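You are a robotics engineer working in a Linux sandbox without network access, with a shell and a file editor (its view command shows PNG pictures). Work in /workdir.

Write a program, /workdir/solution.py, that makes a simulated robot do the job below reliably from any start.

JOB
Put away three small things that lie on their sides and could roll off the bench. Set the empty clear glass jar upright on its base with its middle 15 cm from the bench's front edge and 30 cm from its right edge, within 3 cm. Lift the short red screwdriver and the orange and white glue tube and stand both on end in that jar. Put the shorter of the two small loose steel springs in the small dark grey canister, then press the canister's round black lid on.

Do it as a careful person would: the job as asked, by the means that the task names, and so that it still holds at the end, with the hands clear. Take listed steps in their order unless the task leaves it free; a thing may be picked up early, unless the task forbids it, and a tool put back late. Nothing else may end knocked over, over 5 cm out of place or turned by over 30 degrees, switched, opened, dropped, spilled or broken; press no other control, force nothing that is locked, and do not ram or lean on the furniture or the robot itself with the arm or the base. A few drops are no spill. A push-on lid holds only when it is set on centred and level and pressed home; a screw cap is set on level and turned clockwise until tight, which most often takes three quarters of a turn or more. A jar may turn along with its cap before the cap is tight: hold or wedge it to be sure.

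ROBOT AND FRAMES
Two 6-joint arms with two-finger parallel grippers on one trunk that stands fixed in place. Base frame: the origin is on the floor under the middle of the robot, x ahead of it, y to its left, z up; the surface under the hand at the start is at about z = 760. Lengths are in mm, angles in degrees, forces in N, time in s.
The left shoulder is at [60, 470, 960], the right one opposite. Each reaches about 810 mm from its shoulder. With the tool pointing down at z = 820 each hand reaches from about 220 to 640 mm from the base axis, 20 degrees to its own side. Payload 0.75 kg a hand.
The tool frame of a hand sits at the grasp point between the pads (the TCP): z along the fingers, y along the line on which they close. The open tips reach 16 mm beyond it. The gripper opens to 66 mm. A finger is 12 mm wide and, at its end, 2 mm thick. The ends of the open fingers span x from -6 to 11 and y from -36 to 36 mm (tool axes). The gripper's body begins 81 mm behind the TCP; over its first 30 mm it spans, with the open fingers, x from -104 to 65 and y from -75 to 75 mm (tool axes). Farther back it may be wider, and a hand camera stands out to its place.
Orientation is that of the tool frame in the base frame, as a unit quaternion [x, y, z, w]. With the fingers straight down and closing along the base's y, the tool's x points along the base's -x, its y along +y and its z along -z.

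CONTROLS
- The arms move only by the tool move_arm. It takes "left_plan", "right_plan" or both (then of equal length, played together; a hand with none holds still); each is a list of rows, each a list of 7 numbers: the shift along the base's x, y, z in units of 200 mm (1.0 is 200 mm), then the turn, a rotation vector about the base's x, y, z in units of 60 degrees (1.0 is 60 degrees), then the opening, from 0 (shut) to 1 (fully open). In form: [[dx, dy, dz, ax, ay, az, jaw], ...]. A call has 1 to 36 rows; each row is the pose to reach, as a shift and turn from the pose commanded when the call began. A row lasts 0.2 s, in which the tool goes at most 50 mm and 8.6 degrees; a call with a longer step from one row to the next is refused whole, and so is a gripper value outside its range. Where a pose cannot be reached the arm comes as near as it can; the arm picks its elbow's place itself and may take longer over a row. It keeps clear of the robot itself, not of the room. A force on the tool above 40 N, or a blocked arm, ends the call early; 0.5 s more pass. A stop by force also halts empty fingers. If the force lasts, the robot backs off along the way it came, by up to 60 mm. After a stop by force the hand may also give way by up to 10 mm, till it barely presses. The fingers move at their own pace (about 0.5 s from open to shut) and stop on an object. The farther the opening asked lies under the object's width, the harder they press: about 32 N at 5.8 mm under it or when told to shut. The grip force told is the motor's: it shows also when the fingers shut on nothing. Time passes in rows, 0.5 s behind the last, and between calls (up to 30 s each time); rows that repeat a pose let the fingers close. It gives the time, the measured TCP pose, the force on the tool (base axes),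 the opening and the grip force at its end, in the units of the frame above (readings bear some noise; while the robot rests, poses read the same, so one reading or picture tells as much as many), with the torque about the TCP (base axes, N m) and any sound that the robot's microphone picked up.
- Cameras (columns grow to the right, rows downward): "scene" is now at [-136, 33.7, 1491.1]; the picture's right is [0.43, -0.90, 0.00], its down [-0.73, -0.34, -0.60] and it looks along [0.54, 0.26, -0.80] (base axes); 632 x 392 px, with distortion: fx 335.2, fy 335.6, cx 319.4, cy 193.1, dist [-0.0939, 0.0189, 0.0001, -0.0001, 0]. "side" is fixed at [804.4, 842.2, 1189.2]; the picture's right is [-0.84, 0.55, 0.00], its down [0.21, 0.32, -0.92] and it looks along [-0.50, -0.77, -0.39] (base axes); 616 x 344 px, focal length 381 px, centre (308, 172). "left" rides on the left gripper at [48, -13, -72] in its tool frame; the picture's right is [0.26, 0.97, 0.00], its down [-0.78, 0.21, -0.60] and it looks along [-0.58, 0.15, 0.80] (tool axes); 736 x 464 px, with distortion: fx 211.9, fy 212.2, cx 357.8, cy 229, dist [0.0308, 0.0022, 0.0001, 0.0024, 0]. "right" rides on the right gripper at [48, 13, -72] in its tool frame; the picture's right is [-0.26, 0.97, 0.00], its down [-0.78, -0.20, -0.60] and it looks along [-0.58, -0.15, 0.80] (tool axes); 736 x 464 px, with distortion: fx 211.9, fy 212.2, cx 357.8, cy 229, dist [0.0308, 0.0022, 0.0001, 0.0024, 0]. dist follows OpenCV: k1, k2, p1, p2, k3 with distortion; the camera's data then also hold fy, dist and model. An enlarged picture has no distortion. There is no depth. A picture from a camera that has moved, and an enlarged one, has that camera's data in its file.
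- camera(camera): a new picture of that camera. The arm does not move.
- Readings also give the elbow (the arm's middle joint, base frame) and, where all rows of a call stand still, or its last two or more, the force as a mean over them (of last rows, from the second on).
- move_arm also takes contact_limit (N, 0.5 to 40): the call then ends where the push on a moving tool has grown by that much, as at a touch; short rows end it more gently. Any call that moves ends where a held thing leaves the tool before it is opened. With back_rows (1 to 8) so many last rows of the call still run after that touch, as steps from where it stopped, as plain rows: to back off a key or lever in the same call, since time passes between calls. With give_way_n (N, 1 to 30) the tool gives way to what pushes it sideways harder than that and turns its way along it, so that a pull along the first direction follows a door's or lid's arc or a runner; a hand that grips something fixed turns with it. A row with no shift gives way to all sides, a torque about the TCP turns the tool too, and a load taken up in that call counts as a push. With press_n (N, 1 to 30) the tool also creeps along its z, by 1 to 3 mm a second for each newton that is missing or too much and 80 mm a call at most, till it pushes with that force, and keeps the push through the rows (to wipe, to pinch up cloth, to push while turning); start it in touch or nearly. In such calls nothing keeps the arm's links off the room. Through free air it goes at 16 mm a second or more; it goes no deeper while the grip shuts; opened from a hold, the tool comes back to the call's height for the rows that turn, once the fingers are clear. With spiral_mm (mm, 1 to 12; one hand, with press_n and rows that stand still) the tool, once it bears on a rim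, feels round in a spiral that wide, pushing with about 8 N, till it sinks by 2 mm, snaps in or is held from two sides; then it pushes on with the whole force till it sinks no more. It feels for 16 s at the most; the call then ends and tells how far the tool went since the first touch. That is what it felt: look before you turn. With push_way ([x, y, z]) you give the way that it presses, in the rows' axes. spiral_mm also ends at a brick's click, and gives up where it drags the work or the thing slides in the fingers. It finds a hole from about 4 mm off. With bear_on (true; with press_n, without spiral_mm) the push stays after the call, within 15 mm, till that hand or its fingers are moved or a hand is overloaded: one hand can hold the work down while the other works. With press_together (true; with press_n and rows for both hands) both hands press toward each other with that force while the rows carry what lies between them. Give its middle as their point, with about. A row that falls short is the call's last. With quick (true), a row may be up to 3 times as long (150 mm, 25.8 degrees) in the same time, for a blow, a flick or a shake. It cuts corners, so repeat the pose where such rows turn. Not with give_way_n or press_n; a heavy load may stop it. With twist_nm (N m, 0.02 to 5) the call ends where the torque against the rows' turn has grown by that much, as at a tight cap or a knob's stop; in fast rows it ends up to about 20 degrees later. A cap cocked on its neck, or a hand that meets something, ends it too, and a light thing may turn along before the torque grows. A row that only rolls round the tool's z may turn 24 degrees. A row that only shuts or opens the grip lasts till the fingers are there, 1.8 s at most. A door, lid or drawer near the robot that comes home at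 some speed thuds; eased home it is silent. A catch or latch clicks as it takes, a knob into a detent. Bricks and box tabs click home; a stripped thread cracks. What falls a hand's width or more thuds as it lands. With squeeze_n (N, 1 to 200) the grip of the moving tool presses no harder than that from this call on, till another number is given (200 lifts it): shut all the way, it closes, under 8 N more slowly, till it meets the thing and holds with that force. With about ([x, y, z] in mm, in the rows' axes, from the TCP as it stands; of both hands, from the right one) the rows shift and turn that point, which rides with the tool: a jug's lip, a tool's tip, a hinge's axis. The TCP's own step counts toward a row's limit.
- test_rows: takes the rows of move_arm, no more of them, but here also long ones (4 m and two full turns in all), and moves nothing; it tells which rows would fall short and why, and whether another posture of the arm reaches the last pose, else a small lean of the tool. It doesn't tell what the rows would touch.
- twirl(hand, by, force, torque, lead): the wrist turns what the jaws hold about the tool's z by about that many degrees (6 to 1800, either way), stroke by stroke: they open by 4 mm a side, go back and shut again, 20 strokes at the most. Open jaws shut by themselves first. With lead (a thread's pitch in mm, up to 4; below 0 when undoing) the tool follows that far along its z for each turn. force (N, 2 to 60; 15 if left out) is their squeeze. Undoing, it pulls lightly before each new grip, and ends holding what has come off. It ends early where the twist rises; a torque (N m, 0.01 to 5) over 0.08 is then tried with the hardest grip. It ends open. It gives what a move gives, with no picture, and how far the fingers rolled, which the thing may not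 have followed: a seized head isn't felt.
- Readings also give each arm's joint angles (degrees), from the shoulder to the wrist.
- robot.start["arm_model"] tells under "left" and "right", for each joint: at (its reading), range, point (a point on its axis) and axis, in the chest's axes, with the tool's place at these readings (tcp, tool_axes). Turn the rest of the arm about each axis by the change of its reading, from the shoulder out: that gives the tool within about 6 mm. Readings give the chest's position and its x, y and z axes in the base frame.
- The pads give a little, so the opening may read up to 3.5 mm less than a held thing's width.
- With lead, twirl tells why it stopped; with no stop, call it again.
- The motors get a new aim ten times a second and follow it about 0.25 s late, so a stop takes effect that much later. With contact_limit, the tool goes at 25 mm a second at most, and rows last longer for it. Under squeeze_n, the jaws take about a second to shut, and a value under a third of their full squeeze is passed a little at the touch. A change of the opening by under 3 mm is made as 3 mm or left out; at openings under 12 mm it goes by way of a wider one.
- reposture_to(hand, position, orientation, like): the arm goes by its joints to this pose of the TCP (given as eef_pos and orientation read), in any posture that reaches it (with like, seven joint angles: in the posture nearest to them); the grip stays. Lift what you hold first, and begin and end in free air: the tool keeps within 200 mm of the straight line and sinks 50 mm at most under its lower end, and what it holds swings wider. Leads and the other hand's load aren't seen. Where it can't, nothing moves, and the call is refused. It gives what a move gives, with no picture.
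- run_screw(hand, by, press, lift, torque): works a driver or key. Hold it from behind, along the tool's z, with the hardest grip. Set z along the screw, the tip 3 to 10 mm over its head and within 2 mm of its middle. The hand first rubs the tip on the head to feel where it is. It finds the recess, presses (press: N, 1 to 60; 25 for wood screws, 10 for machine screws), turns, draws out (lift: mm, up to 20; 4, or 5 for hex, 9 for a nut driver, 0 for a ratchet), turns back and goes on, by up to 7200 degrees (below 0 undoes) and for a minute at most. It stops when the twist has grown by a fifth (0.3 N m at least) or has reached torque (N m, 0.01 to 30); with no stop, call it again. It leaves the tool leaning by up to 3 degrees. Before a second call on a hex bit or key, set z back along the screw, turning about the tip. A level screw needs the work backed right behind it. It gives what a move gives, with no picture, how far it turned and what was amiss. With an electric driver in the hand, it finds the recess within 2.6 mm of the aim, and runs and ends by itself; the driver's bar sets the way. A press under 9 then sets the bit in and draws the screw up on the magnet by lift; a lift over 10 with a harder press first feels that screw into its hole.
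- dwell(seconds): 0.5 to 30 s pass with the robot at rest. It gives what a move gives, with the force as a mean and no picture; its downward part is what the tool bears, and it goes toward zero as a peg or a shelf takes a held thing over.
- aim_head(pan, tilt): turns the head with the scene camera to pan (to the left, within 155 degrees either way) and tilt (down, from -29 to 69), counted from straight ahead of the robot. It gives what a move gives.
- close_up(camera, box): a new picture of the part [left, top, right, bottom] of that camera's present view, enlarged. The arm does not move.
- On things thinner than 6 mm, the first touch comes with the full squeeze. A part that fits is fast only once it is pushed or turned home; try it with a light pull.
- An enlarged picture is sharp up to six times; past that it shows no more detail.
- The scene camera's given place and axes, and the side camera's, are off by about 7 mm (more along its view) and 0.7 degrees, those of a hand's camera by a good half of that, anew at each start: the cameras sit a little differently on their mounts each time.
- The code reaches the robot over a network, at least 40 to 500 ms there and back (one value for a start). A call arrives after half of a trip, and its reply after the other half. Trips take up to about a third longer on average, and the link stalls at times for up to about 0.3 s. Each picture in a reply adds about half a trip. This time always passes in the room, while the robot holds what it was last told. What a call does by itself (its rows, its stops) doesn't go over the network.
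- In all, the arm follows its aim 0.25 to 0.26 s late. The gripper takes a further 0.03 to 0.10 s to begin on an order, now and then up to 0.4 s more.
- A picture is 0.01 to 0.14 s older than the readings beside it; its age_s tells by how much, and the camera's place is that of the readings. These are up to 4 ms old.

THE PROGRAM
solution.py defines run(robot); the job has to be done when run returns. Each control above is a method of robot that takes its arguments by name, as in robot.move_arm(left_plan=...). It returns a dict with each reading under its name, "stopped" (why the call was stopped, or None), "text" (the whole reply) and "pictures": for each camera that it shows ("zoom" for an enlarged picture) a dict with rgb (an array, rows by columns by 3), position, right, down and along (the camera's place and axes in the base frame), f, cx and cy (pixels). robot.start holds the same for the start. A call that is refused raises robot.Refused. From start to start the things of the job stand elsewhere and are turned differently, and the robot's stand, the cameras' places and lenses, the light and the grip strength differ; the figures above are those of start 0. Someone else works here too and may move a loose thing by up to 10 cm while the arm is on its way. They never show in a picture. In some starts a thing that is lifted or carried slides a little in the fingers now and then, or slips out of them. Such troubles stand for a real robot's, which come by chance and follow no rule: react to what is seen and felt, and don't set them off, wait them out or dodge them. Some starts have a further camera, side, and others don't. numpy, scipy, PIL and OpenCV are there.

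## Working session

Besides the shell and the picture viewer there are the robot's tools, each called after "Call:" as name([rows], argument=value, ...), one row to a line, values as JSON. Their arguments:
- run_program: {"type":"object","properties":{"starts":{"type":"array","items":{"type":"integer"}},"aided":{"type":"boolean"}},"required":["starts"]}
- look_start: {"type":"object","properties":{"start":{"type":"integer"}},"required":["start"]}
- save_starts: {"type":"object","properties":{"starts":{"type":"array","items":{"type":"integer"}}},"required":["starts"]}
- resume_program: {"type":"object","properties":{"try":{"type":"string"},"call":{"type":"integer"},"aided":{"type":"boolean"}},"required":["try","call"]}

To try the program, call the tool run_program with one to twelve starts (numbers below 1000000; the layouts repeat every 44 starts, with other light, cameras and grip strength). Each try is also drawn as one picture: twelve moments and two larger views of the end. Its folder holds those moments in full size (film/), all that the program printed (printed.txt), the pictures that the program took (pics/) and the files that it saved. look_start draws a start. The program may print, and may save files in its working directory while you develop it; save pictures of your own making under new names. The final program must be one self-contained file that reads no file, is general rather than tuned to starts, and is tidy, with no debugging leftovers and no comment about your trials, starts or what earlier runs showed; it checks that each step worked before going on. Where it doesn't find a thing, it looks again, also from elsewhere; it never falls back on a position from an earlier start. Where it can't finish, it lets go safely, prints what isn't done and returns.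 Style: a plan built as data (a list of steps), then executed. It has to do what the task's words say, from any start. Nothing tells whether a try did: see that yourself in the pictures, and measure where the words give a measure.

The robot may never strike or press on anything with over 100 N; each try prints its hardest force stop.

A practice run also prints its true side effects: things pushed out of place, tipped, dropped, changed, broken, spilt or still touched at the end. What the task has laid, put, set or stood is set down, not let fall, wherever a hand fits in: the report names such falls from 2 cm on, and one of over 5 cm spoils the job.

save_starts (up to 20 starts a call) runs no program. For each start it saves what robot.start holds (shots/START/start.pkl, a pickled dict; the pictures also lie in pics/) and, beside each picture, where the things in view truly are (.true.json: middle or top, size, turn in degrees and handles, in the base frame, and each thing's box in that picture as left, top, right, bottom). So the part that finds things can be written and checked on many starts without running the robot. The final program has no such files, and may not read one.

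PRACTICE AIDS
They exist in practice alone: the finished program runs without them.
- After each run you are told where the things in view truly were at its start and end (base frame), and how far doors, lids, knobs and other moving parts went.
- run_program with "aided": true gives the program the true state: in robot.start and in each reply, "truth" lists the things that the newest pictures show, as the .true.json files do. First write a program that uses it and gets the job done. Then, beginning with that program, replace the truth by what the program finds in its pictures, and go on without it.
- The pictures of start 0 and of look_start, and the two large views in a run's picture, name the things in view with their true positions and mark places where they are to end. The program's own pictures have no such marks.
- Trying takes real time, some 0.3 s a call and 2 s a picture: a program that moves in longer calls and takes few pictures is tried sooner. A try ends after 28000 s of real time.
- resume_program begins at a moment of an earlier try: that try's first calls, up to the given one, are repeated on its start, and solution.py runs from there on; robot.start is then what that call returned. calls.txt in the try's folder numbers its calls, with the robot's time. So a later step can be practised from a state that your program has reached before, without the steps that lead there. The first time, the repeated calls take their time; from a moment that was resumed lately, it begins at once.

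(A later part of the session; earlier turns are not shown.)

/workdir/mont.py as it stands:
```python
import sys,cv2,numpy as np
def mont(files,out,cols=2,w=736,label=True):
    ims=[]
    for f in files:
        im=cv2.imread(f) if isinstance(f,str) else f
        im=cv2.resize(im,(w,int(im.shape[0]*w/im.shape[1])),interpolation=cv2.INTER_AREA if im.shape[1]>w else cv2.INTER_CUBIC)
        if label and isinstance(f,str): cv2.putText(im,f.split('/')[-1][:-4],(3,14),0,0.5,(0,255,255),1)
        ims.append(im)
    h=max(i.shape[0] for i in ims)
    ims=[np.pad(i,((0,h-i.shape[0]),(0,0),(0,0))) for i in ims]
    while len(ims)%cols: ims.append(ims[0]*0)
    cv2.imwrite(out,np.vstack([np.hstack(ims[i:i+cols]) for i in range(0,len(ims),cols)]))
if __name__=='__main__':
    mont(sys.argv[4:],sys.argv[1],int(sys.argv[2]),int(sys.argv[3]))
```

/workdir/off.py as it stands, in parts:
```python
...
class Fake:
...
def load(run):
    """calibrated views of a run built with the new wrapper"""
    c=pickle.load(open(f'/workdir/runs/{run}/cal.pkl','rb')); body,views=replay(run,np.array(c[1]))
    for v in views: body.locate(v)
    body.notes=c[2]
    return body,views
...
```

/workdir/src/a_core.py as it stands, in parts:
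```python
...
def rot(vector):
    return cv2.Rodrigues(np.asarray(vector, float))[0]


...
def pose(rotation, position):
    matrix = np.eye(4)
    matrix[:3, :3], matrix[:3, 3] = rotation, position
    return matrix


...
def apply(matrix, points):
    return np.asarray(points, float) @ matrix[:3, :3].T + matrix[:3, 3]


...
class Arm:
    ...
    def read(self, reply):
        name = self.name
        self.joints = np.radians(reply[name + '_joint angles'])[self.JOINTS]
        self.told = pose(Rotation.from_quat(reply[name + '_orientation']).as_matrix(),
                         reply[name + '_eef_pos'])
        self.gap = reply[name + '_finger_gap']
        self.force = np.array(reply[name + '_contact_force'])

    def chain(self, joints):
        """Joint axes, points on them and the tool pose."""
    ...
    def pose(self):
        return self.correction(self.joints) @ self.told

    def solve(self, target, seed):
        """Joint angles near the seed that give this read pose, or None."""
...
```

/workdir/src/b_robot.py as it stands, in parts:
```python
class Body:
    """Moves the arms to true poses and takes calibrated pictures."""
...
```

View /workdir/v/m.png

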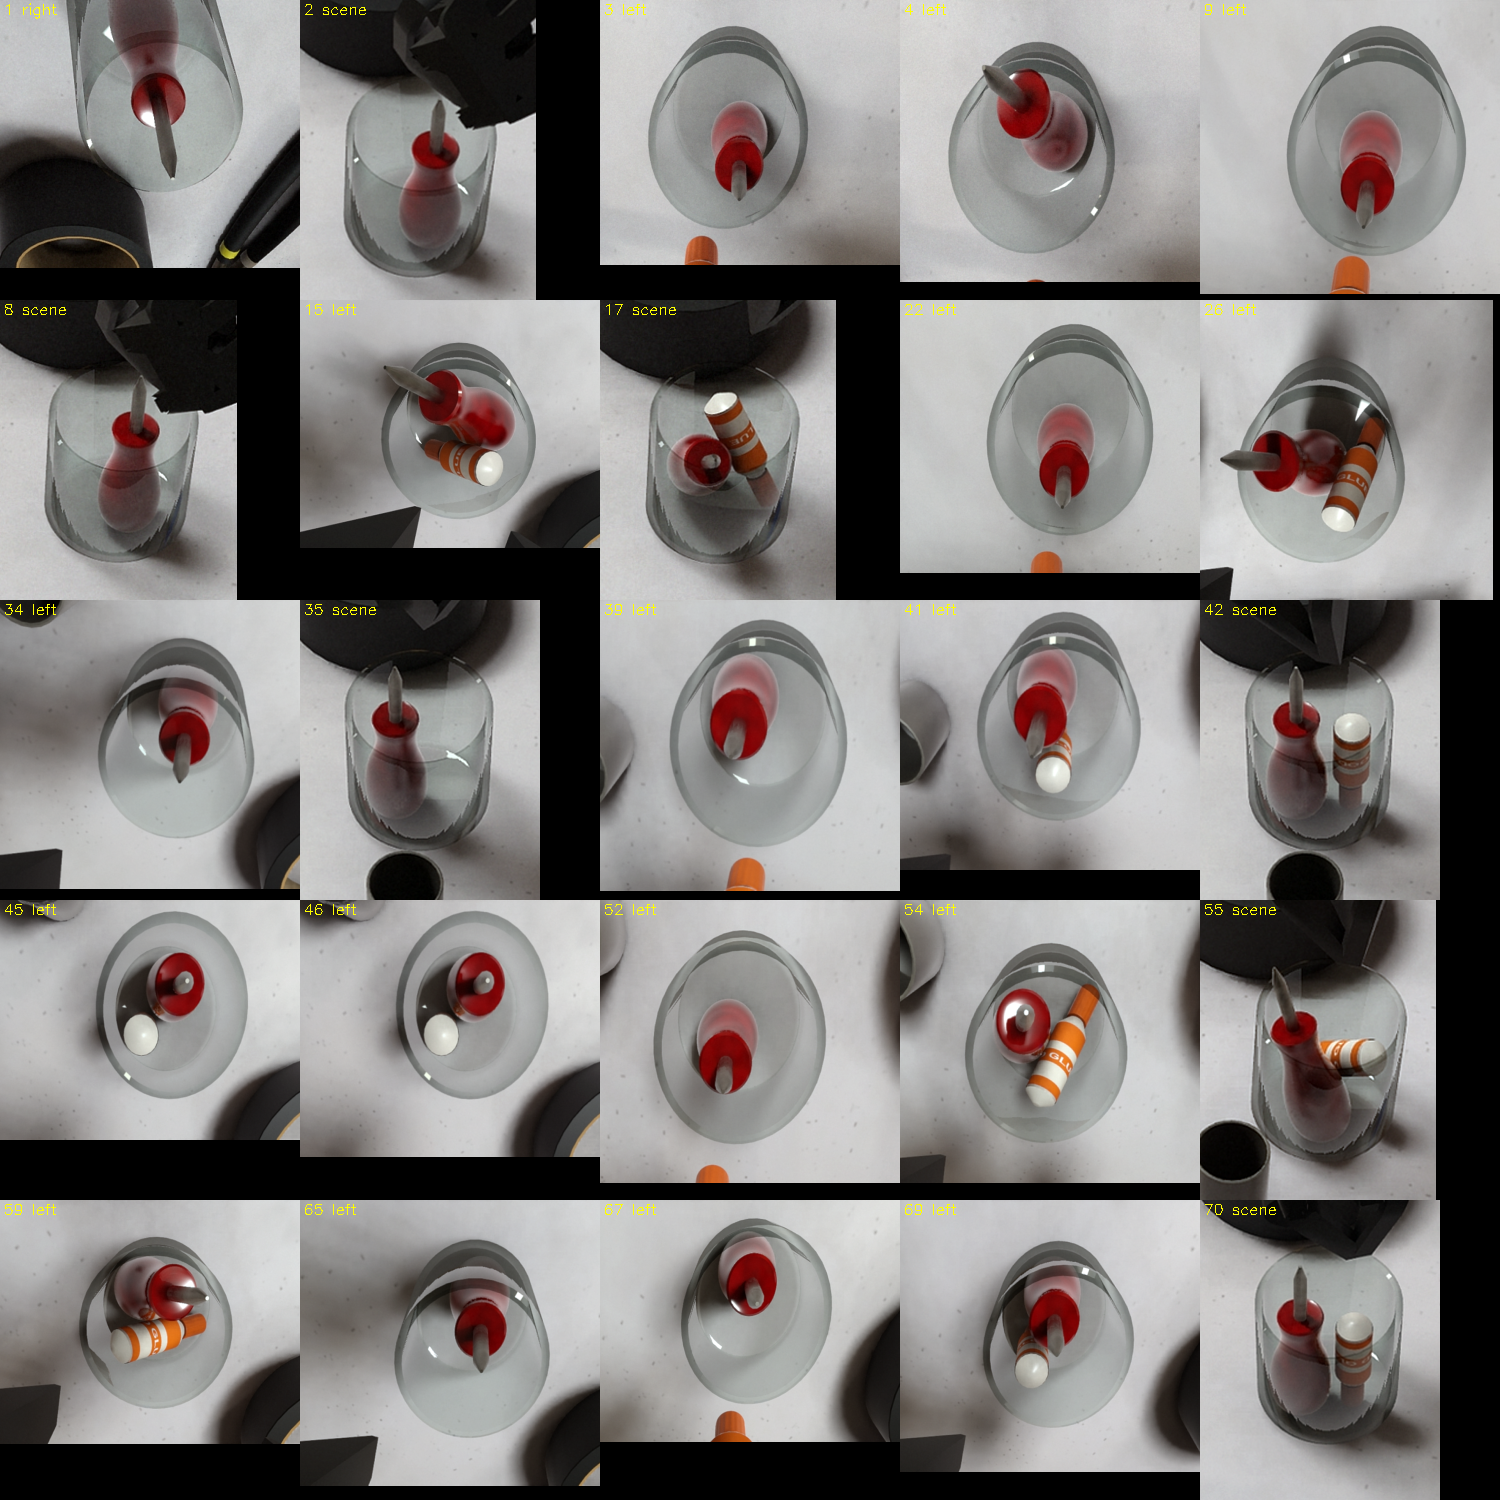

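```bash
cd /workdir && grep -h -E "^[0-9]+ (before|released|reach the canister|refit canister |inspect canister lid)" runs/021_start*/notes.txt | grep -v "refit canister lid" | cut -c1-170 | head -90; echo; grep -E "before|pressed" runs/01[78]_*/notes.txt | cut -c1-60,150-260
```

```text
100 reach the canister cost 0.7 [('right', 'h50 p10 r0', 29, 57)]
103 inspect canister lid 0.71 [-0.6  0.8  0.9] 0.0 gap 34.5 vs truth [-0.1, 0.2, -0.4] tilt 0/0
104 refit canister 0.43 by [-0.4  0.6  0. ] vs truth [0.9, 2.2, 0.5] tilt 0/0
104 reach the canister cost 0.6 [('right', 'h50 p10 r0', 30, 58)]
108 before [-3.5 -0.5] lid [409.0, -54.0, 818.0] tilt 0 can [412.0, -55.0, 784.0] tilt 0 
110 released lid [411.0, -55.0, 811.0] tilt 13 can [415.0, -56.0, 784.0] tilt 0 
98 reach the canister cost 0.4 [('left', 'h-69 p25 r0', 39, 22)]
101 inspect canister lid 0.74 [-0.5  1.   0. ] 0.0 gap 33.9 vs truth [5.2, 2.2, 0.4] tilt 0/1
102 refit canister 0.37 by [ 3.  -1.4  0. ] vs truth [6.5, 1.8, 0.5] tilt 0/0
102 reach the canister cost 0.0 [('left', 'h-69 p25 r0', 39, 23)]
109 before [-2.6 -2.3] lid [293.0, 133.0, 817.0] tilt 0 can [294.0, 136.0, 784.0] tilt 0 
111 released lid [294.0, 131.0, 811.0] tilt 14 can [295.0, 135.0, 784.0] tilt 0 
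136 reach the canister cost 0.0 [('left', 'h-54 p-0 r0', 46, 62)]
139 inspect canister lid 0.66 [-0.4  0.7  0.1] 0.0 gap 34.2 vs truth [5.8, 2.7, -1.6] tilt 0/16
140 refit canister 0.62 by [ 3.7 -6.5  0. ] vs truth [5.2, 2.3, 0.5] tilt 0/0
140 reach the canister cost 0.0 [('left', 'h-54 p-0 r0', 45, 66)]
145 before [ 0.4 -2.5] lid [298.0, 126.0, 819.0] tilt 16 can [299.0, 129.0, 784.0] tilt 0 
147 released lid [302.0, 129.0, 813.0] tilt 8 can [302.0, 131.0, 786.0] tilt 9 
99 reach the canister cost 1.9 [('right', 'h59 p25 r0', 28, 58)]
102 inspect canister lid 0.41 [1.4 1.  0.7] -3.7 gap 34.6 vs truth [4.3, 3.6, 0.6] tilt 3/0
103 refit canister 0.58 by [-1.1  0.8  0. ] vs truth [5.4, 5.3, 0.5] tilt 0/0
103 reach the canister cost 3.6 [('right', 'h59 p22 r0', 26, 58)]
107 before [-3.5  0.3] lid [355.0, 37.0, 816.0] tilt 4 can [358.0, 35.0, 784.0] tilt 0 
109 released lid [361.0, 35.0, 813.0] tilt 4 can [362.0, 34.0, 786.0] tilt 9 
100 reach the canister cost 11.3 [('right', 'h64 p41 r0', 23, 57)]
103 inspect canister lid 0.34 [ 1.4  2.1 -2.3] 0.0 gap 34.1 vs truth [1.1, -6.2, 0.3] tilt 1/1
104 refit canister 0.51 by [-1.  -2.2  0. ] vs truth [0.5, -4.7, 0.5] tilt 0/0
104 reach the canister cost 7.0 [('right', 'h64 p41 r0', 24, 57)]
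108 before [ 3.5 -0.5] lid [352.0, 121.0, 816.0] tilt 1 can [350.0, 121.0, 784.0] tilt 0 
110 released lid [354.0, 122.0, 811.0] tilt 8 can [351.0, 122.0, 784.0] tilt 0 
142 reach the canister cost 0.1 [('left', 'h-21 p-0 r0', 39, 30)]
145 inspect canister lid 0.6 [ 0.   2.5 -0. ] 16.1 gap 34.4 vs truth [0.9, -1.8, 0.6] tilt 16/15
146 refit canister 0.56 by [7.1 1.6 0. ] vs truth [3.6, -1.1, 0.5] tilt 0/0
146 reach the canister cost 1.1 [('left', 'h-20 p16 r0', 45, 23)]
149 inspect canister lid 0.44 [-2.3  0.5 -0.6] 0.0 gap 34.4 vs truth [2.7, -3.1, -1.3] tilt 0/3
150 refit canister 0.45 by [-0.7 -0.5  0. ] vs truth [2.8, -1.5, 0.5] tilt 0/0
150 reach the canister cost 0.0 [('left', 'h-20 p16 r0', 46, 25)]
157 before [-0.5  2.4] lid [354.0, 124.0, 819.0] tilt 3 can [354.0, 119.0, 784.0] tilt 0 
159 released lid [356.0, 120.0, 810.0] tilt 0 can [356.0, 120.0, 784.0] tilt 0 
99 reach the canister cost 0.8 [('right', 'h50 p5 r0', 29, 65)]
102 inspect canister lid 0.71 [-0.3  0.6  0.8] 0.0 gap 34.6 vs truth [-1.5, -2.8, -0.3] tilt 0/0
103 refit canister 0.43 by [ 0.2 -0.9  0. ] vs truth [-0.3, -1.9, 0.5] tilt 0/0
103 reach the canister cost 0.6 [('right', 'h50 p5 r0', 30, 66)]
109 before [2.3 2.6] lid [285.0, 16.0, 818.0] tilt 0 can [282.0, 14.0, 784.0] tilt 0 
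111 released lid [285.0, 18.0, 811.0] tilt 14 can [282.0, 15.0, 784.0] tilt 0 
156 reach the canister cost 0.0 [('left', 'h-64 p5 r0', 33, 65)]
159 inspect canister lid 0.7 [0.7 0.6 1.1] 0.0 gap 34.6 vs truth [0.3, -1.6, 0.1] tilt 0/180
160 refit canister 0.01 by [16.4  7.   0. ] vs truth [29.1, 48.2, 0.5] tilt 0/0
176 reach the canister cost 5.5 [('left', 'h-22 p5 r0', 26, 65)]
180 inspect canister lid 0.72 [-0.1  0.1 -0.8] 0.0 gap 34.6 vs truth [-0.3, -1.9, 0.1] tilt 0/179
181 refit canister 0.45 by [1.6 1.3 0. ] vs truth [1.1, -0.1, 0.5] tilt 0/0
181 reach the canister cost 3.6 [('left', 'h-22 p5 r0', 26, 65)]
189 before [-1.5  2. ] lid [269.0, -26.0, 817.0] tilt 180 can [269.0, -29.0, 784.0] tilt 0 
191 released lid [269.0, -27.0, 812.0] tilt 180 can [269.0, -29.0, 784.0] tilt 0 
226 reach the canister cost 0.0 [('right', 'h65 p0 r0', 34, 66)]
229 inspect canister lid 0.59 [-2.9  2.6  0.8] -9.2 gap 35.0 vs truth [-1.1, -0.9, -4.8] tilt 9/179
230 refit canister 0.46 by [1.5 7.1 0. ] vs truth [-0.4, -0.0, 0.5] tilt 0/0
230 reach the canister cost 3.4 [('right', 'h65 p-9 r0', 27, 66)]
237 before [1.4 0.5] lid [274.0, -21.0, 822.0] tilt 170 can [272.0, -22.0, 784.0] tilt 0 
239 released lid [274.0, -21.0, 812.0] tilt 180 can [272.0, -22.0, 784.0] tilt 0 
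266 reach the canister cost 0.0 [('right', 'h65 p-0 r0', 32, 65)]
269 inspect canister lid 0.6 [0.5 1.3 0.3] 0.0 gap 35.0 vs truth [-0.6, -1.7, -0.9] tilt 0/179
270 refit canister 0.46 by [3.7 9.9 0. ] vs truth [0.3, -0.1, 0.5] tilt 0/0
270 reach the canister cost 0.2 [('right', 'h65 p-0 r0', 31, 64)]
275 before [-0. -0.] lid [277.0, -10.0, 818.0] tilt 180 can [275.0, -12.0, 784.0] tilt 0 
277 released lid [277.0, -10.0, 812.0] tilt 180 can [275.0, -11.0, 784.0] tilt 0 
308 reach the canister cost 0.2 [('right', 'h65 p0 r0', 31, 64)]
311 inspect canister lid 0.59 [-1.8  3.4  0.8] -3.7 gap 35.0 vs truth [-0.6, -1.5, -2.9] tilt 4/179
312 refit canister 0.48 by [3.5 7.7 0. ] vs truth [-0.2, -0.4, 0.5] tilt 0/0
312 reach the canister cost 2.7 [('right', 'h65 p-3 r0', 27, 65)]
316 before [ 0. -0.] lid [280.0, -3.0, 820.0] tilt 176 can [279.0, -4.0, 784.0] tilt 0 
318 released lid [280.0, -3.0, 812.0] tilt 180 can [279.0, -4.0, 784.0] tilt 0 
347 reach the canister cost 0.0 [('right', 'h65 p5 r0', 32, 64)]
350 inspect canister lid 0.61 [-4.9  2.   0.2] -48.7 gap 35.0 vs truth [0.2, -0.5, -5.8] tilt 58/180
351 refit canister 0.42 by [1.5 5.8 0. ] vs truth [-1.6, -1.6, 0.5] tilt 0/0
351 reach the canister cost 200 False
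97 reach the canister cost 0.5 [('right', 'h20 p41 r0', 43, 21)]
100 inspect canister lid 0.65 [ 1.   0.2 -0.1] 0.0 gap 34.7 vs truth [7.8, 1.8, 1.1] tilt 0/0
101 refit canister 0.53 by [-1.1  0.7  0. ] vs truth [8.9, 2.7, 0.5] tilt 0/0
101 reach the canister cost 0.0 [('right', 'h20 p41 r0', 43, 22)]
109 before [2.9 2. ] lid [379.0, -83.0, 818.0] tilt 0 can [375.0, -86.0, 784.0] tilt 0 
111 released lid [379.0, -82.0, 811.0] tilt 14 can [375.0, -86.0, 784.0] tilt 0 
156 reach the canister cost 0.5 [('right', 'h20 p41 r0', 43, 21)]
159 inspect canister lid 0.68 [ 1.2  0.4 -0.2] 0.0 gap 34.7 vs truth [8.5, 1.4, 0.6] tilt 0/180
160 refit canister 0.0 by [ 2.4 -1.8  0. ] vs truth [288.3, 505.9, 765.5] tilt 0/90
180 refit canister 0.18 by [-0.3  2.   0. ] vs truth [444.4, 583.0, 765.5] tilt 0/90
182 refit canister 0.14 by [4.7 9.7 0. ] vs truth [406.3, 585.9, 765.5] tilt 0/90
225 refit canister 0.37 by [-0.2 -1.9  0. ] vs truth [301.8, 1049.1, 765.5] tilt 0/90
227 refit canister 0.37 by [4.2 8.5 0. ] vs truth [422.5, 1000.2, 765.5] tilt 0/90
229 refit canister 0.18 by [-5.2  4.8  0. ] vs truth [410.8, 815.1, 765.5] tilt 0/90

runs/017_start0/notes.txt:94 before tool [-0.1  0.1  2.7] F  0 None
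runs/017_start0/notes.txt:103 pressed tool [ 1.8  0.2 -9.6] lt 1 stopped in row 13 (right hand): it sank and bears again, or is held from two sides; the commanded pose is 
runs/017_start11/notes.txt:97 before tool [-0.4  0.1  2.6] Ft 0 None
runs/017_start11/notes.txt:106 pressed tool [ 6.5 -0.8 -6.1]ilt 1 stopped in row 10 (left hand): it sank and bears again, or is held from two sides; the commanded pose is 
runs/017_start24/notes.txt:102 before tool [-0.   0.1  2.7] lt 0 None
runs/017_start24/notes.txt:111 pressed tool [ 6.8  0.9 -3. ] 1 stopped in row 15 (right hand): it sank and bears again, or is held from two sides; the commanded pose is no
runs/017_start36/notes.txt:102 before tool [ 0.3 -0.6  3.4]  tilt 0 None
runs/017_start36/notes.txt:111 pressed tool [ 8.2  0.7 -4. ]ilt 0 None
runs/017_start4/notes.txt:101 before tool [0.9 0.6 4.2] F [- None
runs/017_start4/notes.txt:110 pressed tool [ 1.9 -0.2 -6.2] lt 1 stopped in row 15 (right hand): it sank and bears again, or is held from two sides; the commanded pose is 
runs/017_start7/notes.txt:103 before tool [0.6 0.  3.5] F [  None
runs/017_start7/notes.txt:112 pressed tool [ 8.3 -0.  -6.2] lt 2 None
runs/018_start46/notes.txt:312 before [293.0, -75.0, 813.0] 
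runs/018_start46/notes.txt:314 pressed snap stopped in row 7now the measured one [ 0.9  0.4 -1.7] [294.0, -75.0, 809.0] tilt 2 vessel [294.0, -75.0, 785.0] tilt 2
runs/018_start48/notes.txt:344 before [407.0, -58.0, 816.0] 
runs/018_start48/notes.txt:346 pressed snap stopped in row 1 now the measured one [ 2.5  1.  -4.3] [410.0, -56.0, 808.0] tilt 1 vessel [410.0, -56.0, 784.0] tilt 1
runs/018_start51/notes.txt:353 before [294.0, 136.0, 815.0] 
runs/018_start51/notes.txt:355 pressed snap stopped in row 1now the measured one [ 2.7 -2.9 -3.8] [296.0, 132.0, 808.0] tilt 1 vessel [296.0, 133.0, 784.0] tilt 1
runs/018_start68/notes.txt:353 before [350.0, 115.0, 816.0] 
runs/018_start68/notes.txt:355 pressed snap stopped in row 1 now the measured one [ 2.7  4.  -4.8] [352.0, 120.0, 809.0] tilt 1 vessel [351.0, 120.0, 784.0] tilt 1
runs/018_start80/notes.txt:310 before [374.0, -88.0, 815.0] 
runs/018_start80/notes.txt:312 pressed  stopped in row 15 (r the measured one [  4.4   3.5 -19.4] [375.0, -85.0, 813.0] tilt 20 vessel [373.0, -85.0, 785.0] tilt 1
```

```bash
cd /workdir && export OMP_NUM_THREADS=1 && cat > t29.py <<'E'
exec(open('off.py').read())
np.set_printoptions(precision=2,suppress=True,linewidth=200)
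for run in ['018_start51','018_start46','018_start80','018_start68','021_start73','021_start54']:
    st,log=pickle.load(open(f'runs/{run}/log.pkl','rb')); body=Body(Fake(st))
    D={a:[] for a in body.arms}; valid={a:True for a in body.arms}
    for n,k,r in log:
        if 'left_eef_pos' not in r: continue
        for a in body.arms.values(): a.read(r)
        if n!='move_arm': continue
        for name,a in body.arms.items():
            p=k.get(name+'_plan')
            if p is None: continue
            if r['stopped']: a.commanded=a.told; valid[name]=True; continue
            if 'press_n' in k: valid[name]=False; continue
            row=np.array(p[-1]); a.commanded=pose(rot(np.radians(row[3:6]*60))@a.commanded[:3,:3],a.commanded[:3,3]+row[:3]*200)
            if not valid[name]: continue
            q=a.solve(a.told,a.joints); qc=a.solve(a.commanded,a.joints)
            if q is None or qc is None: continue
            axes,points,tool=a.chain(q); J=np.r_[np.cross(axes,(tool[:3,3]-points)/1000).T,axes.T]
            tau=J.T@np.r_[a.force,r[name+'_torque']]
            D[name].append(np.r_[qc-q,tau,np.hypot(*(apply(tool,[0,0,-150])-a.points[1])[:2])/500])
    for name,d in D.items():
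        d=np.array(d); out=[]
        for j in range(6):
            A=np.c_[d[:,6+j],np.ones(len(d)),d[:,12]]; c,*_=np.linalg.lstsq(A,np.degrees(d[:,j]),rcond=None); out.append((c[0],np.std(np.degrees(d[:,j])-A@c)))
        print(run,name,len(d),'deg/Nm',np.array(out)[:,0],'res',np.array(out)[:,1],'tau sd',d[:,6:12].std(0))
E
python3 t29.py; python3 - <<'E'
import pickle
st,log=pickle.load(open('/workdir/runs/021_start51/log.pkl','rb'))
for n,k,r in log:
    if 'press_n' in k: print(k['press_n'],{a:b for a,b in r.items() if a in('left_contact_force','right_contact_force','text') or 'press' in a or 'went' in a or 'heard' in a}, [a for a in r if not a.startswith(('left','right'))])
E
```

```text
018_start51 left 30 deg/Nm [-0.01  0.11 -0.09  0.49  0.07  1.08] res [0.36 0.89 0.6  0.55 0.52 0.49] tau sd [0.79 1.52 4.89 0.29 3.   0.05]
018_start51 right 21 deg/Nm [-0.08  0.09 -0.05 -0.34 -0.06 -5.44] res [0.29 1.24 1.47 0.8  1.38 0.88] tau sd [0.92 1.59 4.75 0.22 3.42 0.03]
018_start46 left 23 deg/Nm [ 0.06 -0.09 -0.08  0.36  0.07  0.84] res [0.34 1.18 0.7  0.67 0.77 0.5 ] tau sd [0.87 1.48 4.64 0.25 2.97 0.05]
018_start46 right 25 deg/Nm [ -0.05   0.03  -0.06  -0.1   -0.01 -10.64] res [0.43 1.11 1.17 0.76 1.23 0.71] tau sd [0.89 1.76 4.68 0.29 3.44 0.03]
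018_start80 left 23 deg/Nm [ 0.02  0.05 -0.09  0.63  0.04  2.4 ] res [0.36 0.96 0.53 0.74 0.61 0.55] tau sd [0.66 1.13 4.27 0.29 2.71 0.05]
018_start80 right 29 deg/Nm [-0.13 -0.25 -0.01  0.22 -0.11 -2.82] res [0.32 1.17 1.19 0.72 1.13 0.79] tau sd [0.96 3.78 4.97 0.28 3.32 0.04]
018_start68 left 23 deg/Nm [ 0.05  0.01 -0.07  0.71  0.04  2.96] res [0.36 1.08 0.72 0.72 0.79 0.53] tau sd [0.72 1.18 4.37 0.25 2.77 0.05]
018_start68 right 92 deg/Nm [ 0.   -0.32 -0.1   0.05 -0.02  1.45] res [0.46 1.14 0.98 0.95 0.75 1.2 ] tau sd [0.94 2.3  3.77 0.38 2.4  0.06]
021_start73 left 23 deg/Nm [ 0.09 -0.14 -0.08  0.54  0.06  1.65] res [0.38 1.11 0.56 0.8  0.71 0.48] tau sd [0.75 1.32 4.31 0.24 2.82 0.05]
021_start73 right 21 deg/Nm [-0.09 -0.1   0.01 -0.14 -0.08  3.1 ] res [0.22 1.15 1.07 0.53 1.04 0.59] tau sd [0.9  2.17 5.01 0.23 3.68 0.03]
021_start54 left 23 deg/Nm [ 0.06 -0.04 -0.08  0.46  0.05  0.2 ] res [0.3  1.13 0.56 0.64 0.67 0.5 ] tau sd [0.71 1.49 4.8  0.31 2.99 0.05]
021_start54 right 21 deg/Nm [-0.05 -0.28  0.07 -0.18 -0.15 -7.2 ] res [0.29 1.16 1.18 0.76 1.2  0.77] tau sd [0.87 1.59 4.05 0.22 3.12 0.04]
3 {'left_contact_force': [2.5, -2.7, 9.3], 'right_contact_force': [2.5, 0.4, -0.1]} ['stopped', 't', 'chest position', 'chest axes', 'head pan, tilt', 'truth', 'pictures']
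3 {'left_contact_force': [4.1, 0.0, -4.6], 'right_contact_force': [1.2, 1.3, 10.6]} ['stopped', 't', 'chest position', 'chest axes', 'head pan, tilt', 'truth', 'pictures']
5 {'left_contact_force': [0.6, -0.4, 10.2], 'right_contact_force': [3.2, 1.3, -0.5]} ['stopped', 't', 'chest position', 'chest axes', 'head pan, tilt', 'truth', 'pictures']
10 {'left_contact_force': [-0.1, 0.3, 13.7], 'right_contact_force': [2.7, 1.0, -0.2]} ['stopped', 't', 'chest position', 'chest axes', 'head pan, tilt', 'truth', 'pictures']
15 {'left_contact_force': [-0.7, -2.1, 18.7], 'right_contact_force': [2.3, 0.4, 1.2]} ['stopped', 't', 'chest position', 'chest axes', 'head pan, tilt', 'truth', 'pictures']
22 {'left_contact_force': [-0.4, -0.6, 28.5], 'right_contact_force': [3.4, 1.4, 0.1]} ['stopped', 't', 'chest position', 'chest axes', 'head pan, tilt', 'truth', 'pictures']
5 {'left_contact_force': [2.3, -3.1, 11.0], 'right_contact_force': [1.5, 1.3, -0.2]} ['stopped', 't', 'chest position', 'chest axes', 'head pan, tilt', 'truth', 'pictures']
10 {'left_contact_force': [2.1, -3.6, 16.0], 'right_contact_force': [2.3, 1.2, 1.2], 'heard': 'snap', 'text': "t: 316.9\nleft_eef_pos: [299.9, 121.8, 827.1]\nleft_orientation: [0.435, 0.9, -0.001, 0.009]\nleft_contact_force: [2.1, -3.6, 16.0]\nleft_mean force: [1.96, -1.8, 14.34]\nleft_torque: [0.41, 0.25, 0.01]\nleft_finger_gap: 0.0\nleft_finger_force: 25.2\nleft_joint angles: [55.6, 24.8, 0.0, 102.2, -0.5, 52.1, 4.3]\nleft_elbow: [161.9, 320.9, 1207.0]\nright_eef_pos: [290.8, -386.1, 1068.5]\nright_orientation: [-0.14, 0.99, 0.006, -0.01]\nright_contact_force: [2.3, 1.2, 1.2]\nright_mean force: [0.92, 0.47, -0.01]\nright_torque: [0.01, 0.02, -0.03]\nright_finger_gap: 0.0\nright_finger_force: 25.5\nright_joint angles: [19.3, -20.8, 0.0, 109.5, 0.9, 92.4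, 3.1]\nright_elbow: [12.0, -487.0, 1262.0]\nleft joints allow a turn about the tool's z of: [180.0, -170.0]\nchest position: [-0.0, -0.0, 960.0]\nchest axes: [[1.0, 0.0, 0.0002], [0.0, 1.0, 0.0001], [-0.0002, -0.0001, 1.0]]\nhead pan, tilt: [15.0, 50.1]\nheard: snap"} ['stopped', 't', 'chest position', 'chest axes', 'head pan, tilt', 'heard', 'truth', 'text', 'pictures']
```

```bash
cd /workdir && python3 - <<'E'
import pickle,numpy as np
st,log=pickle.load(open('/workdir/runs/021_start51/log.pkl','rb'))
for i,(n,k,r) in enumerate(log[:125]):
    if n=='move_arm' and 'left_plan' in k and (i<20 or i>75): print(i,len(k['left_plan']),r['left_contact_force'],r['left_torque'],r['left_joint angles'])
print(st['arm_model']['left'])
E
```

```text
1 6 [12.3, -0.2, 7.5] [0.04, 0.37, 0.01] [-6.9, -17.4, 0.0, 107.4, 0.5, 89.4, -7.1]
6 4 [-15.1, 1.3, -9.9] [-0.09, -0.38, -0.03] [-0.1, -3.3, 0.0, 90.6, 0.0, 93.0, 0.0]
8 15 [13.1, -1.5, 6.2] [-0.09, 0.02, -0.01] [6.4, -3.0, 0.0, 90.5, -10.7, 94.1, 95.7]
10 30 [16.4, 2.2, 8.0] [0.08, 0.4, -0.09] [-9.0, -4.4, 0.0, 92.3, 15.4, 92.3, -98.4]
12 5 [-21.4, 2.9, -8.4] [-0.15, -0.36, 0.0] [6.2, 22.6, 0.0, 68.9, 5.6, 89.7, -93.7]
14 8 [17.2, -3.6, 4.0] [0.18, 0.35, 0.02] [10.2, 5.5, 0.0, 96.2, -4.7, 53.9, -58.0]
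16 23 [-19.6, 7.2, -6.8] [-0.25, -0.27, -0.13] [17.6, 20.0, 0.0, 75.0, -21.1, 84.7, 89.5]
18 14 [-23.4, 2.3, -8.9] [0.1, -0.37, 0.02] [8.5, 25.2, 0.0, 64.4, 0.2, 95.0, -1.2]
76 2 [-3.7, -0.1, -2.6] [-0.05, -0.21, -0.02] [-6.5, -16.2, 0.0, 107.1, 0.7, 88.9, -6.3]
77 13 [-12.4, 16.2, 0.9] [-0.33, -0.15, 0.08] [50.9, 34.8, 0.0, 82.6, -0.2, 62.4, 4.2]
78 4 [3.1, -3.0, 5.3] [0.32, 0.15, -0.05] [50.9, 39.9, 0.0, 83.9, -0.2, 55.8, 4.2]
79 15 [2.5, -2.7, 9.3] [0.33, 0.17, -0.05] [50.9, 41.0, 0.0, 84.0, -0.2, 54.6, 4.2]
80 6 [-1.9, 2.5, -9.8] [-0.23, -0.22, -0.04] [51.0, 34.1, 0.0, 81.9, -0.1, 63.5, 4.0]
82 13 [-0.3, -1.4, -8.6] [0.1, -0.3, 0.01] [-4.9, -17.1, 0.0, 107.5, -0.3, 88.8, -1.8]
87 2 [-0.5, 0.4, -4.4] [-0.03, -0.36, -0.05] [-5.1, -17.6, 0.0, 106.9, -0.4, 89.0, -1.8]
89 16 [-7.0, 16.5, 1.4] [0.13, -0.01, -0.03] [63.7, 31.4, 0.0, 87.8, 0.0, 35.9, 3.6]
91 4 [-7.2, 17.4, 4.0] [0.34, 0.14, -0.05] [63.8, 40.3, 0.0, 82.1, 0.2, 32.9, 3.6]
93 3 [-7.7, 18.4, 4.5] [0.13, 0.1, 0.04] [63.9, 45.0, 0.0, 77.4, 0.2, 32.8, 3.6]
94 4 [2.3, -3.8, 7.3] [0.42, 0.06, 0.08] [63.9, 45.9, 0.0, 78.1, 0.4, 30.8, 3.6]
95 2 [3.7, -3.2, 8.1] [0.46, 0.14, 0.07] [63.8, 45.9, 0.0, 78.2, -0.7, 30.5, 4.6]
96 6 [-1.6, 3.7, -9.3] [-0.26, -0.22, -0.02] [63.9, 38.8, 0.0, 76.6, -0.5, 39.2, 4.5]
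97 3 [-1.0, 3.5, -8.9] [-0.32, -0.15, -0.01] [63.9, 36.9, 0.0, 75.3, -0.5, 42.5, 4.5]
98 6 [8.5, -12.5, -6.1] [0.1, 0.06, -0.08] [52.3, 13.4, 0.0, 120.1, 20.1, 23.1, -30.9]
102 3 [9.2, -12.7, -5.6] [0.26, 0.24, -0.14] [51.5, 12.2, 0.0, 124.7, 23.7, 20.1, -35.3]
103 2 [2.9, -1.3, 6.3] [0.2, 0.26, -0.15] [51.7, 13.8, 0.0, 124.7, 24.1, 19.1, -35.6]
104 2 [-2.8, 4.2, 4.1] [-0.09, -0.04, 0.03] [51.7, 14.0, 0.0, 124.8, 24.1, 19.0, -35.7]
105 2 [10.3, -9.5, -7.7] [0.07, 0.19, 0.02] [51.8, 13.4, 0.0, 124.8, 23.8, 18.6, -34.8]
106 2 [2.9, -2.8, 6.1] [0.24, 0.25, -0.17] [51.8, 13.8, 0.0, 125.0, 25.0, 18.5, -36.5]
107 2 [-8.8, 11.0, 1.0] [-0.2, -0.25, 0.12] [51.8, 13.9, 0.0, 124.6, 23.5, 18.9, -35.1]
109 3 [1.4, -0.6, 12.1] [0.35, 0.29, -0.18] [51.7, 14.7, 0.0, 124.9, 26.1, 17.2, -37.8]
110 2 [1.5, -1.3, 4.6] [0.1, 0.21, -0.02] [51.7, 15.2, 0.0, 125.1, 25.9, 17.2, -37.8]
111 5 [-1.9, 1.8, -11.4] [-0.3, -0.17, 0.11] [51.6, 6.9, 0.0, 122.1, 16.4, 27.9, -27.8]
112 6 [-9.9, 15.6, -0.7] [-0.35, -0.14, 0.01] [55.0, 25.5, 0.0, 90.2, -0.6, 64.3, 4.8]
115 2 [-7.3, 10.3, 0.9] [0.07, 0.16, 0.0] [55.0, 25.5, 0.0, 90.1, -0.7, 64.3, 4.9]
116 3 [10.7, -14.4, -2.4] [0.24, 0.23, 0.07] [55.5, 20.5, 0.0, 101.5, -0.6, 57.5, 4.8]
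117 3 [2.3, -4.6, 6.8] [0.34, 0.15, -0.02] [55.5, 23.2, 0.0, 102.7, -0.4, 54.2, 4.6]
118 3 [1.4, -4.3, 7.1] [0.36, 0.17, -0.03] [55.4, 23.8, 0.0, 103.1, -0.4, 53.0, 4.4]
119 15 [0.6, -0.4, 10.2] [0.3, 0.1, 0.0] [55.4, 23.8, 0.0, 103.3, -0.4, 52.6, 4.4]
120 15 [-0.1, 0.3, 13.7] [0.29, 0.14, -0.03] [55.4, 23.9, 0.0, 103.3, -0.4, 52.0, 4.4]
121 15 [-0.7, -2.1, 18.7] [0.45, 0.26, 0.01] [55.4, 23.9, 0.0, 103.3, -0.4, 51.5, 4.4]
122 15 [-0.4, -0.6, 28.5] [0.55, 0.34, 0.0] [55.4, 23.9, 0.0, 103.4, -0.3, 50.3, 4.4]
123 5 [-1.6, 2.5, -9.6] [-0.3, -0.18, 0.01] [55.4, 19.3, 0.0, 101.0, -0.3, 57.4, 4.4]
124 2 [4.1, -6.7, -4.3] [0.31, 0.19, -0.01] [55.4, 19.0, 0.0, 101.0, -0.3, 57.2, 4.4]
{'at': [25.6, -7.77, 0.0, 84.86, -0.07, 103.56, 25.52], 'range': [[-175.0, 175.0], [-104.0, 70.0], [0.0, 0.0], [2.0, 178.0], [-175.0, 175.0], [-105.0, 126.0], [-175.0, 175.0]], 'point': [[60.0, 470.0, -48.0], [60.0, 470.0, 0.0], [60.0, 470.0, 0.0], [76.6, 462.0, 305.3], [252.4, 377.8, 350.0], [340.3, 335.7, 372.3], [339.3, 336.3, 267.6]], 'axis': [[0.0, 0.0, -1.0], [0.4322, 0.9018, 0.0], [0.0, 0.0, 0.0], [0.4322, 0.9018, 0.0], [-0.879, 0.4212, -0.2235], [0.4319, 0.9019, 0.0012], [0.0096, -0.006, 0.9999]], 'slides': [False, False, False, False, False, False, False], 'tcp': [338.5, 336.9, 172.6], 'tool_axes': [[-1.0, 0.0003, 0.0088], [0.0004, 1.0, 0.006], [-0.0088, 0.006, -0.9999]]}
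```

```bash
cd /workdir && export OMP_NUM_THREADS=1 && cat > t29.py <<'E'
exec(open('off.py').read())
np.set_printoptions(precision=2,suppress=True,linewidth=200)
ALL=[]
for run in ['018_start51','018_start46','018_start80','018_start68','021_start73','021_start54']:
    st,log=pickle.load(open(f'runs/{run}/log.pkl','rb')); body=Body(Fake(st))
    D={a:[] for a in body.arms}; valid={a:True for a in body.arms}
    for n,k,r in log:
        if 'left_eef_pos' not in r: continue
        for a in body.arms.values(): a.read(r)
        if n!='move_arm': continue
        for name,a in body.arms.items():
            p=k.get(name+'_plan')
            if p is None: continue
            if r['stopped']: a.commanded=a.told; valid[name]=True; continue
            if 'press_n' in k: valid[name]=False; continue
            row=np.array(p[-1]); a.commanded=pose(rot(np.radians(row[3:6]*60))@a.commanded[:3,:3],a.commanded[:3,3]+row[:3]*200)
            if not valid[name]: continue
            q=a.solve(a.told,a.joints); qc=a.solve(a.commanded,a.joints)
            if q is None or qc is None: continue
            axes,points,tool=a.chain(q); Jv=np.cross(axes,(tool[:3,3]-points)/1000)
            D[name].append(np.r_[qc-q,Jv@a.force,axes@r[name+'_torque'],np.hypot(*(apply(tool,[0,0,-150])-a.points[1])[:2])/500])
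    for name,d in D.items():
        d=np.array(d); out=[]
        for j in range(6):
            A=np.c_[d[:,6+j if j<3 else 12+j],np.ones(len(d)),d[:,18]]; c,*_=np.linalg.lstsq(A,np.degrees(d[:,j]),rcond=None); out.append((c[0],np.std(np.degrees(d[:,j])-A@c)))
        print(run,name,len(d),'deg/Nm',np.array(out)[:,0],'res',np.array(out)[:,1],'dq sd',np.degrees(d[:,:6].std(0)))
    ALL.append(D['left'])
print(np.c_[np.degrees(np.array(ALL[0])[:,:6]),np.array(ALL[0])[:,[6,7,8,15,16,17]]])
E
python3 t29.py
```

```text
018_start51 left 30 deg/Nm [-0.    0.12 -0.08 -0.15 -0.52  1.06] res [0.36 0.88 0.6  0.57 0.52 0.49] dq sd [0.36 0.93 0.76 0.57 0.56 0.5 ]
018_start51 right 21 deg/Nm [-0.07  0.08 -0.05 -0.86 -0.04 -5.34] res [0.29 1.24 1.47 0.8  1.39 0.88] dq sd [0.34 1.25 1.51 0.8  1.39 0.9 ]
018_start46 left 23 deg/Nm [ 0.07 -0.02 -0.08  1.07 -0.6   0.86] res [0.34 1.18 0.7  0.66 0.77 0.5 ] dq sd [0.35 1.18 0.82 0.67 0.79 0.5 ]
018_start46 right 25 deg/Nm [ -0.05   0.03  -0.05   0.77  -0.33 -10.64] res [0.43 1.11 1.17 0.76 1.22 0.71] dq sd [0.43 1.11 1.22 0.76 1.23 0.79]
018_start80 left 23 deg/Nm [ 0.04  0.1  -0.08 -0.09 -0.28  2.38] res [0.36 0.96 0.54 0.76 0.61 0.55] dq sd [0.36 0.97 0.7  0.76 0.62 0.57]
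018_start80 right 29 deg/Nm [-0.12 -0.24 -0.01 -1.3   0.81 -2.9 ] res [0.32 1.17 1.2  0.72 1.16 0.79] dq sd [0.35 1.52 1.2  0.73 1.19 0.8 ]
018_start68 left 23 deg/Nm [ 0.06  0.09 -0.06 -0.27 -0.24  2.95] res [0.35 1.08 0.72 0.74 0.79 0.53] dq sd [0.37 1.1  0.88 0.75 0.82 0.55]
018_start68 right 92 deg/Nm [-0.01 -0.3  -0.1  -1.55 -0.2   1.48] res [0.46 1.14 0.99 0.94 0.75 1.2 ] dq sd [0.49 1.36 1.18 0.95 0.81 1.21]
021_start73 left 23 deg/Nm [ 0.1  -0.04 -0.08  1.04 -0.48  1.67] res [0.38 1.12 0.56 0.81 0.71 0.48] dq sd [0.39 1.14 0.76 0.81 0.74 0.48]
021_start73 right 21 deg/Nm [-0.08 -0.1   0.02 -2.25  0.87  3.  ] res [0.22 1.15 1.07 0.5  1.03 0.59] dq sd [0.28 1.17 1.08 0.54 1.08 0.61]
021_start54 left 23 deg/Nm [ 0.06  0.02 -0.08 -0.22 -0.52  0.2 ] res [0.3  1.13 0.56 0.66 0.66 0.5 ] dq sd [0.31 1.14 0.77 0.66 0.7  0.5 ]
021_start54 right 21 deg/Nm [-0.04 -0.27  0.08  0.13  2.   -7.15] res [0.29 1.16 1.18 0.76 1.18 0.77] dq sd [0.35 1.25 1.22 0.76 1.28 0.85]
[[ 0.55 -0.75  0.46 -0.48 -0.51  0.73  0.42 -0.66 -4.77 -0.08  0.36  0.01]
 [ 0.43  0.6  -0.67 -0.39  0.19  0.46 -0.14  1.65  5.69  0.08 -0.33 -0.07]
 [-0.25 -0.35  0.42  0.69 -0.5   0.32 -0.07 -1.14 -2.22  0.12 -0.01 -0.06]
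 [ 0.34 -1.93  1.22 -0.44 -1.73  0.07 -0.72 -0.36 -4.74 -0.04  0.35  0.04]
 [ 0.44 -0.6   0.29 -0.67 -1.2   0.33  0.34  2.42  6.3   0.04 -0.26 -0.05]
 [ 0.68 -1.77  0.83 -1.49 -1.32  1.8  -0.32 -0.67 -6.    0.1   0.4   0.03]
 [-0.2   0.34 -0.91  0.6  -0.09 -0.09 -1.86  2.12  6.42  0.   -0.35 -0.04]
 [ 0.18  0.39 -1.1  -0.43  0.47  0.16 -0.22  2.51  6.57 -0.11 -0.39  0.06]
 [ 0.01 -1.1   0.19  0.41 -0.33 -0.26 -0.43 -1.06 -5.9   0.1   0.34 -0.03]
 [-0.22  0.36 -0.66  0.25 -0.14 -0.01 -1.84  1.87  5.85  0.15 -0.38 -0.08]
 [ 0.26 -1.68  0.46 -0.49 -0.63  0.09 -1.08 -0.62 -5.55 -0.14  0.3   0.08]
 [ 0.39  0.97 -2.19 -0.46  0.71  0.32  1.3   2.36  6.44  0.08  0.18 -0.04]
 [ 0.7  -1.9   0.63 -1.49 -1.06  1.16 -0.34 -1.48 -6.53  0.09  0.38  0.07]
 [-0.17  0.04 -0.64  0.52 -0.32  0.03 -1.58  2.48  6.39  0.09 -0.23 -0.02]
 [ 0.17 -1.7   0.36 -0.09  0.03 -0.34 -0.85 -0.07 -4.89 -0.06 -0.34  0.07]
 [ 0.04 -1.29 -0.28 -0.22  0.18  0.03 -1.57 -0.64 -5.6  -0.04  0.39 -0.03]
 [-0.09 -1.4   0.1  -0.12 -0.1   0.38  1.38 -0.77 -5.91  0.13  0.37 -0.04]
 [-0.43  0.44 -1.05  0.74 -0.06 -0.55  0.52  0.44  4.05 -0.09  0.37 -0.04]
 [ 0.27 -1.32 -0.26 -0.88 -0.79  0.31  0.36  2.86  3.24 -0.01 -0.01  0.03]
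 [ 0.33  0.85 -0.67 -0.47 -0.02  0.68  0.23  1.43  5.4   0.05 -0.34 -0.03]
 [ 0.61  0.41 -0.19 -0.44 -0.28  0.62 -0.04  0.63  2.49  0.09 -0.32  0.02]
 [ 0.1   0.89 -1.98 -0.35  0.81 -0.15 -0.47  2.22  6.54  0.12 -0.27  0.06]
 [ 0.19  0.77 -0.98 -0.63  0.51  0.52  0.12 -3.52 -3.21 -0.06  0.37 -0.01]
 [ 0.01 -0.    0.02 -0.01 -0.04  0.12 -0.07 -0.81 -1.36 -0.06  0.14 -0.06]
 [-0.   -1.3  -0.41 -0.16 -0.16  0.13  0.94  4.43  4.14  0.07 -0.37  0.07]
 [ 0.06  0.4  -0.48  0.24  0.11 -0.06 -0.72  2.34  6.68  0.06 -0.34 -0.01]
 [-0.35 -0.19  0.27  0.39 -0.4  -0.15  0.04  2.37  6.7   0.06 -0.32 -0.01]
 [-0.35 -0.16  0.26  0.44 -0.31 -0.16  0.76  1.33  4.95 -0.07  0.    0.01]
 [-0.28 -0.17  0.35  0.44 -0.39 -0.1   0.49  1.26  4.47 -0.03  0.   -0.01]
 [-0.89 -1.16  0.19  0.23 -0.36 -0.91  0.4   2.75  3.11 -0.04 -0.32  0.01]]
```

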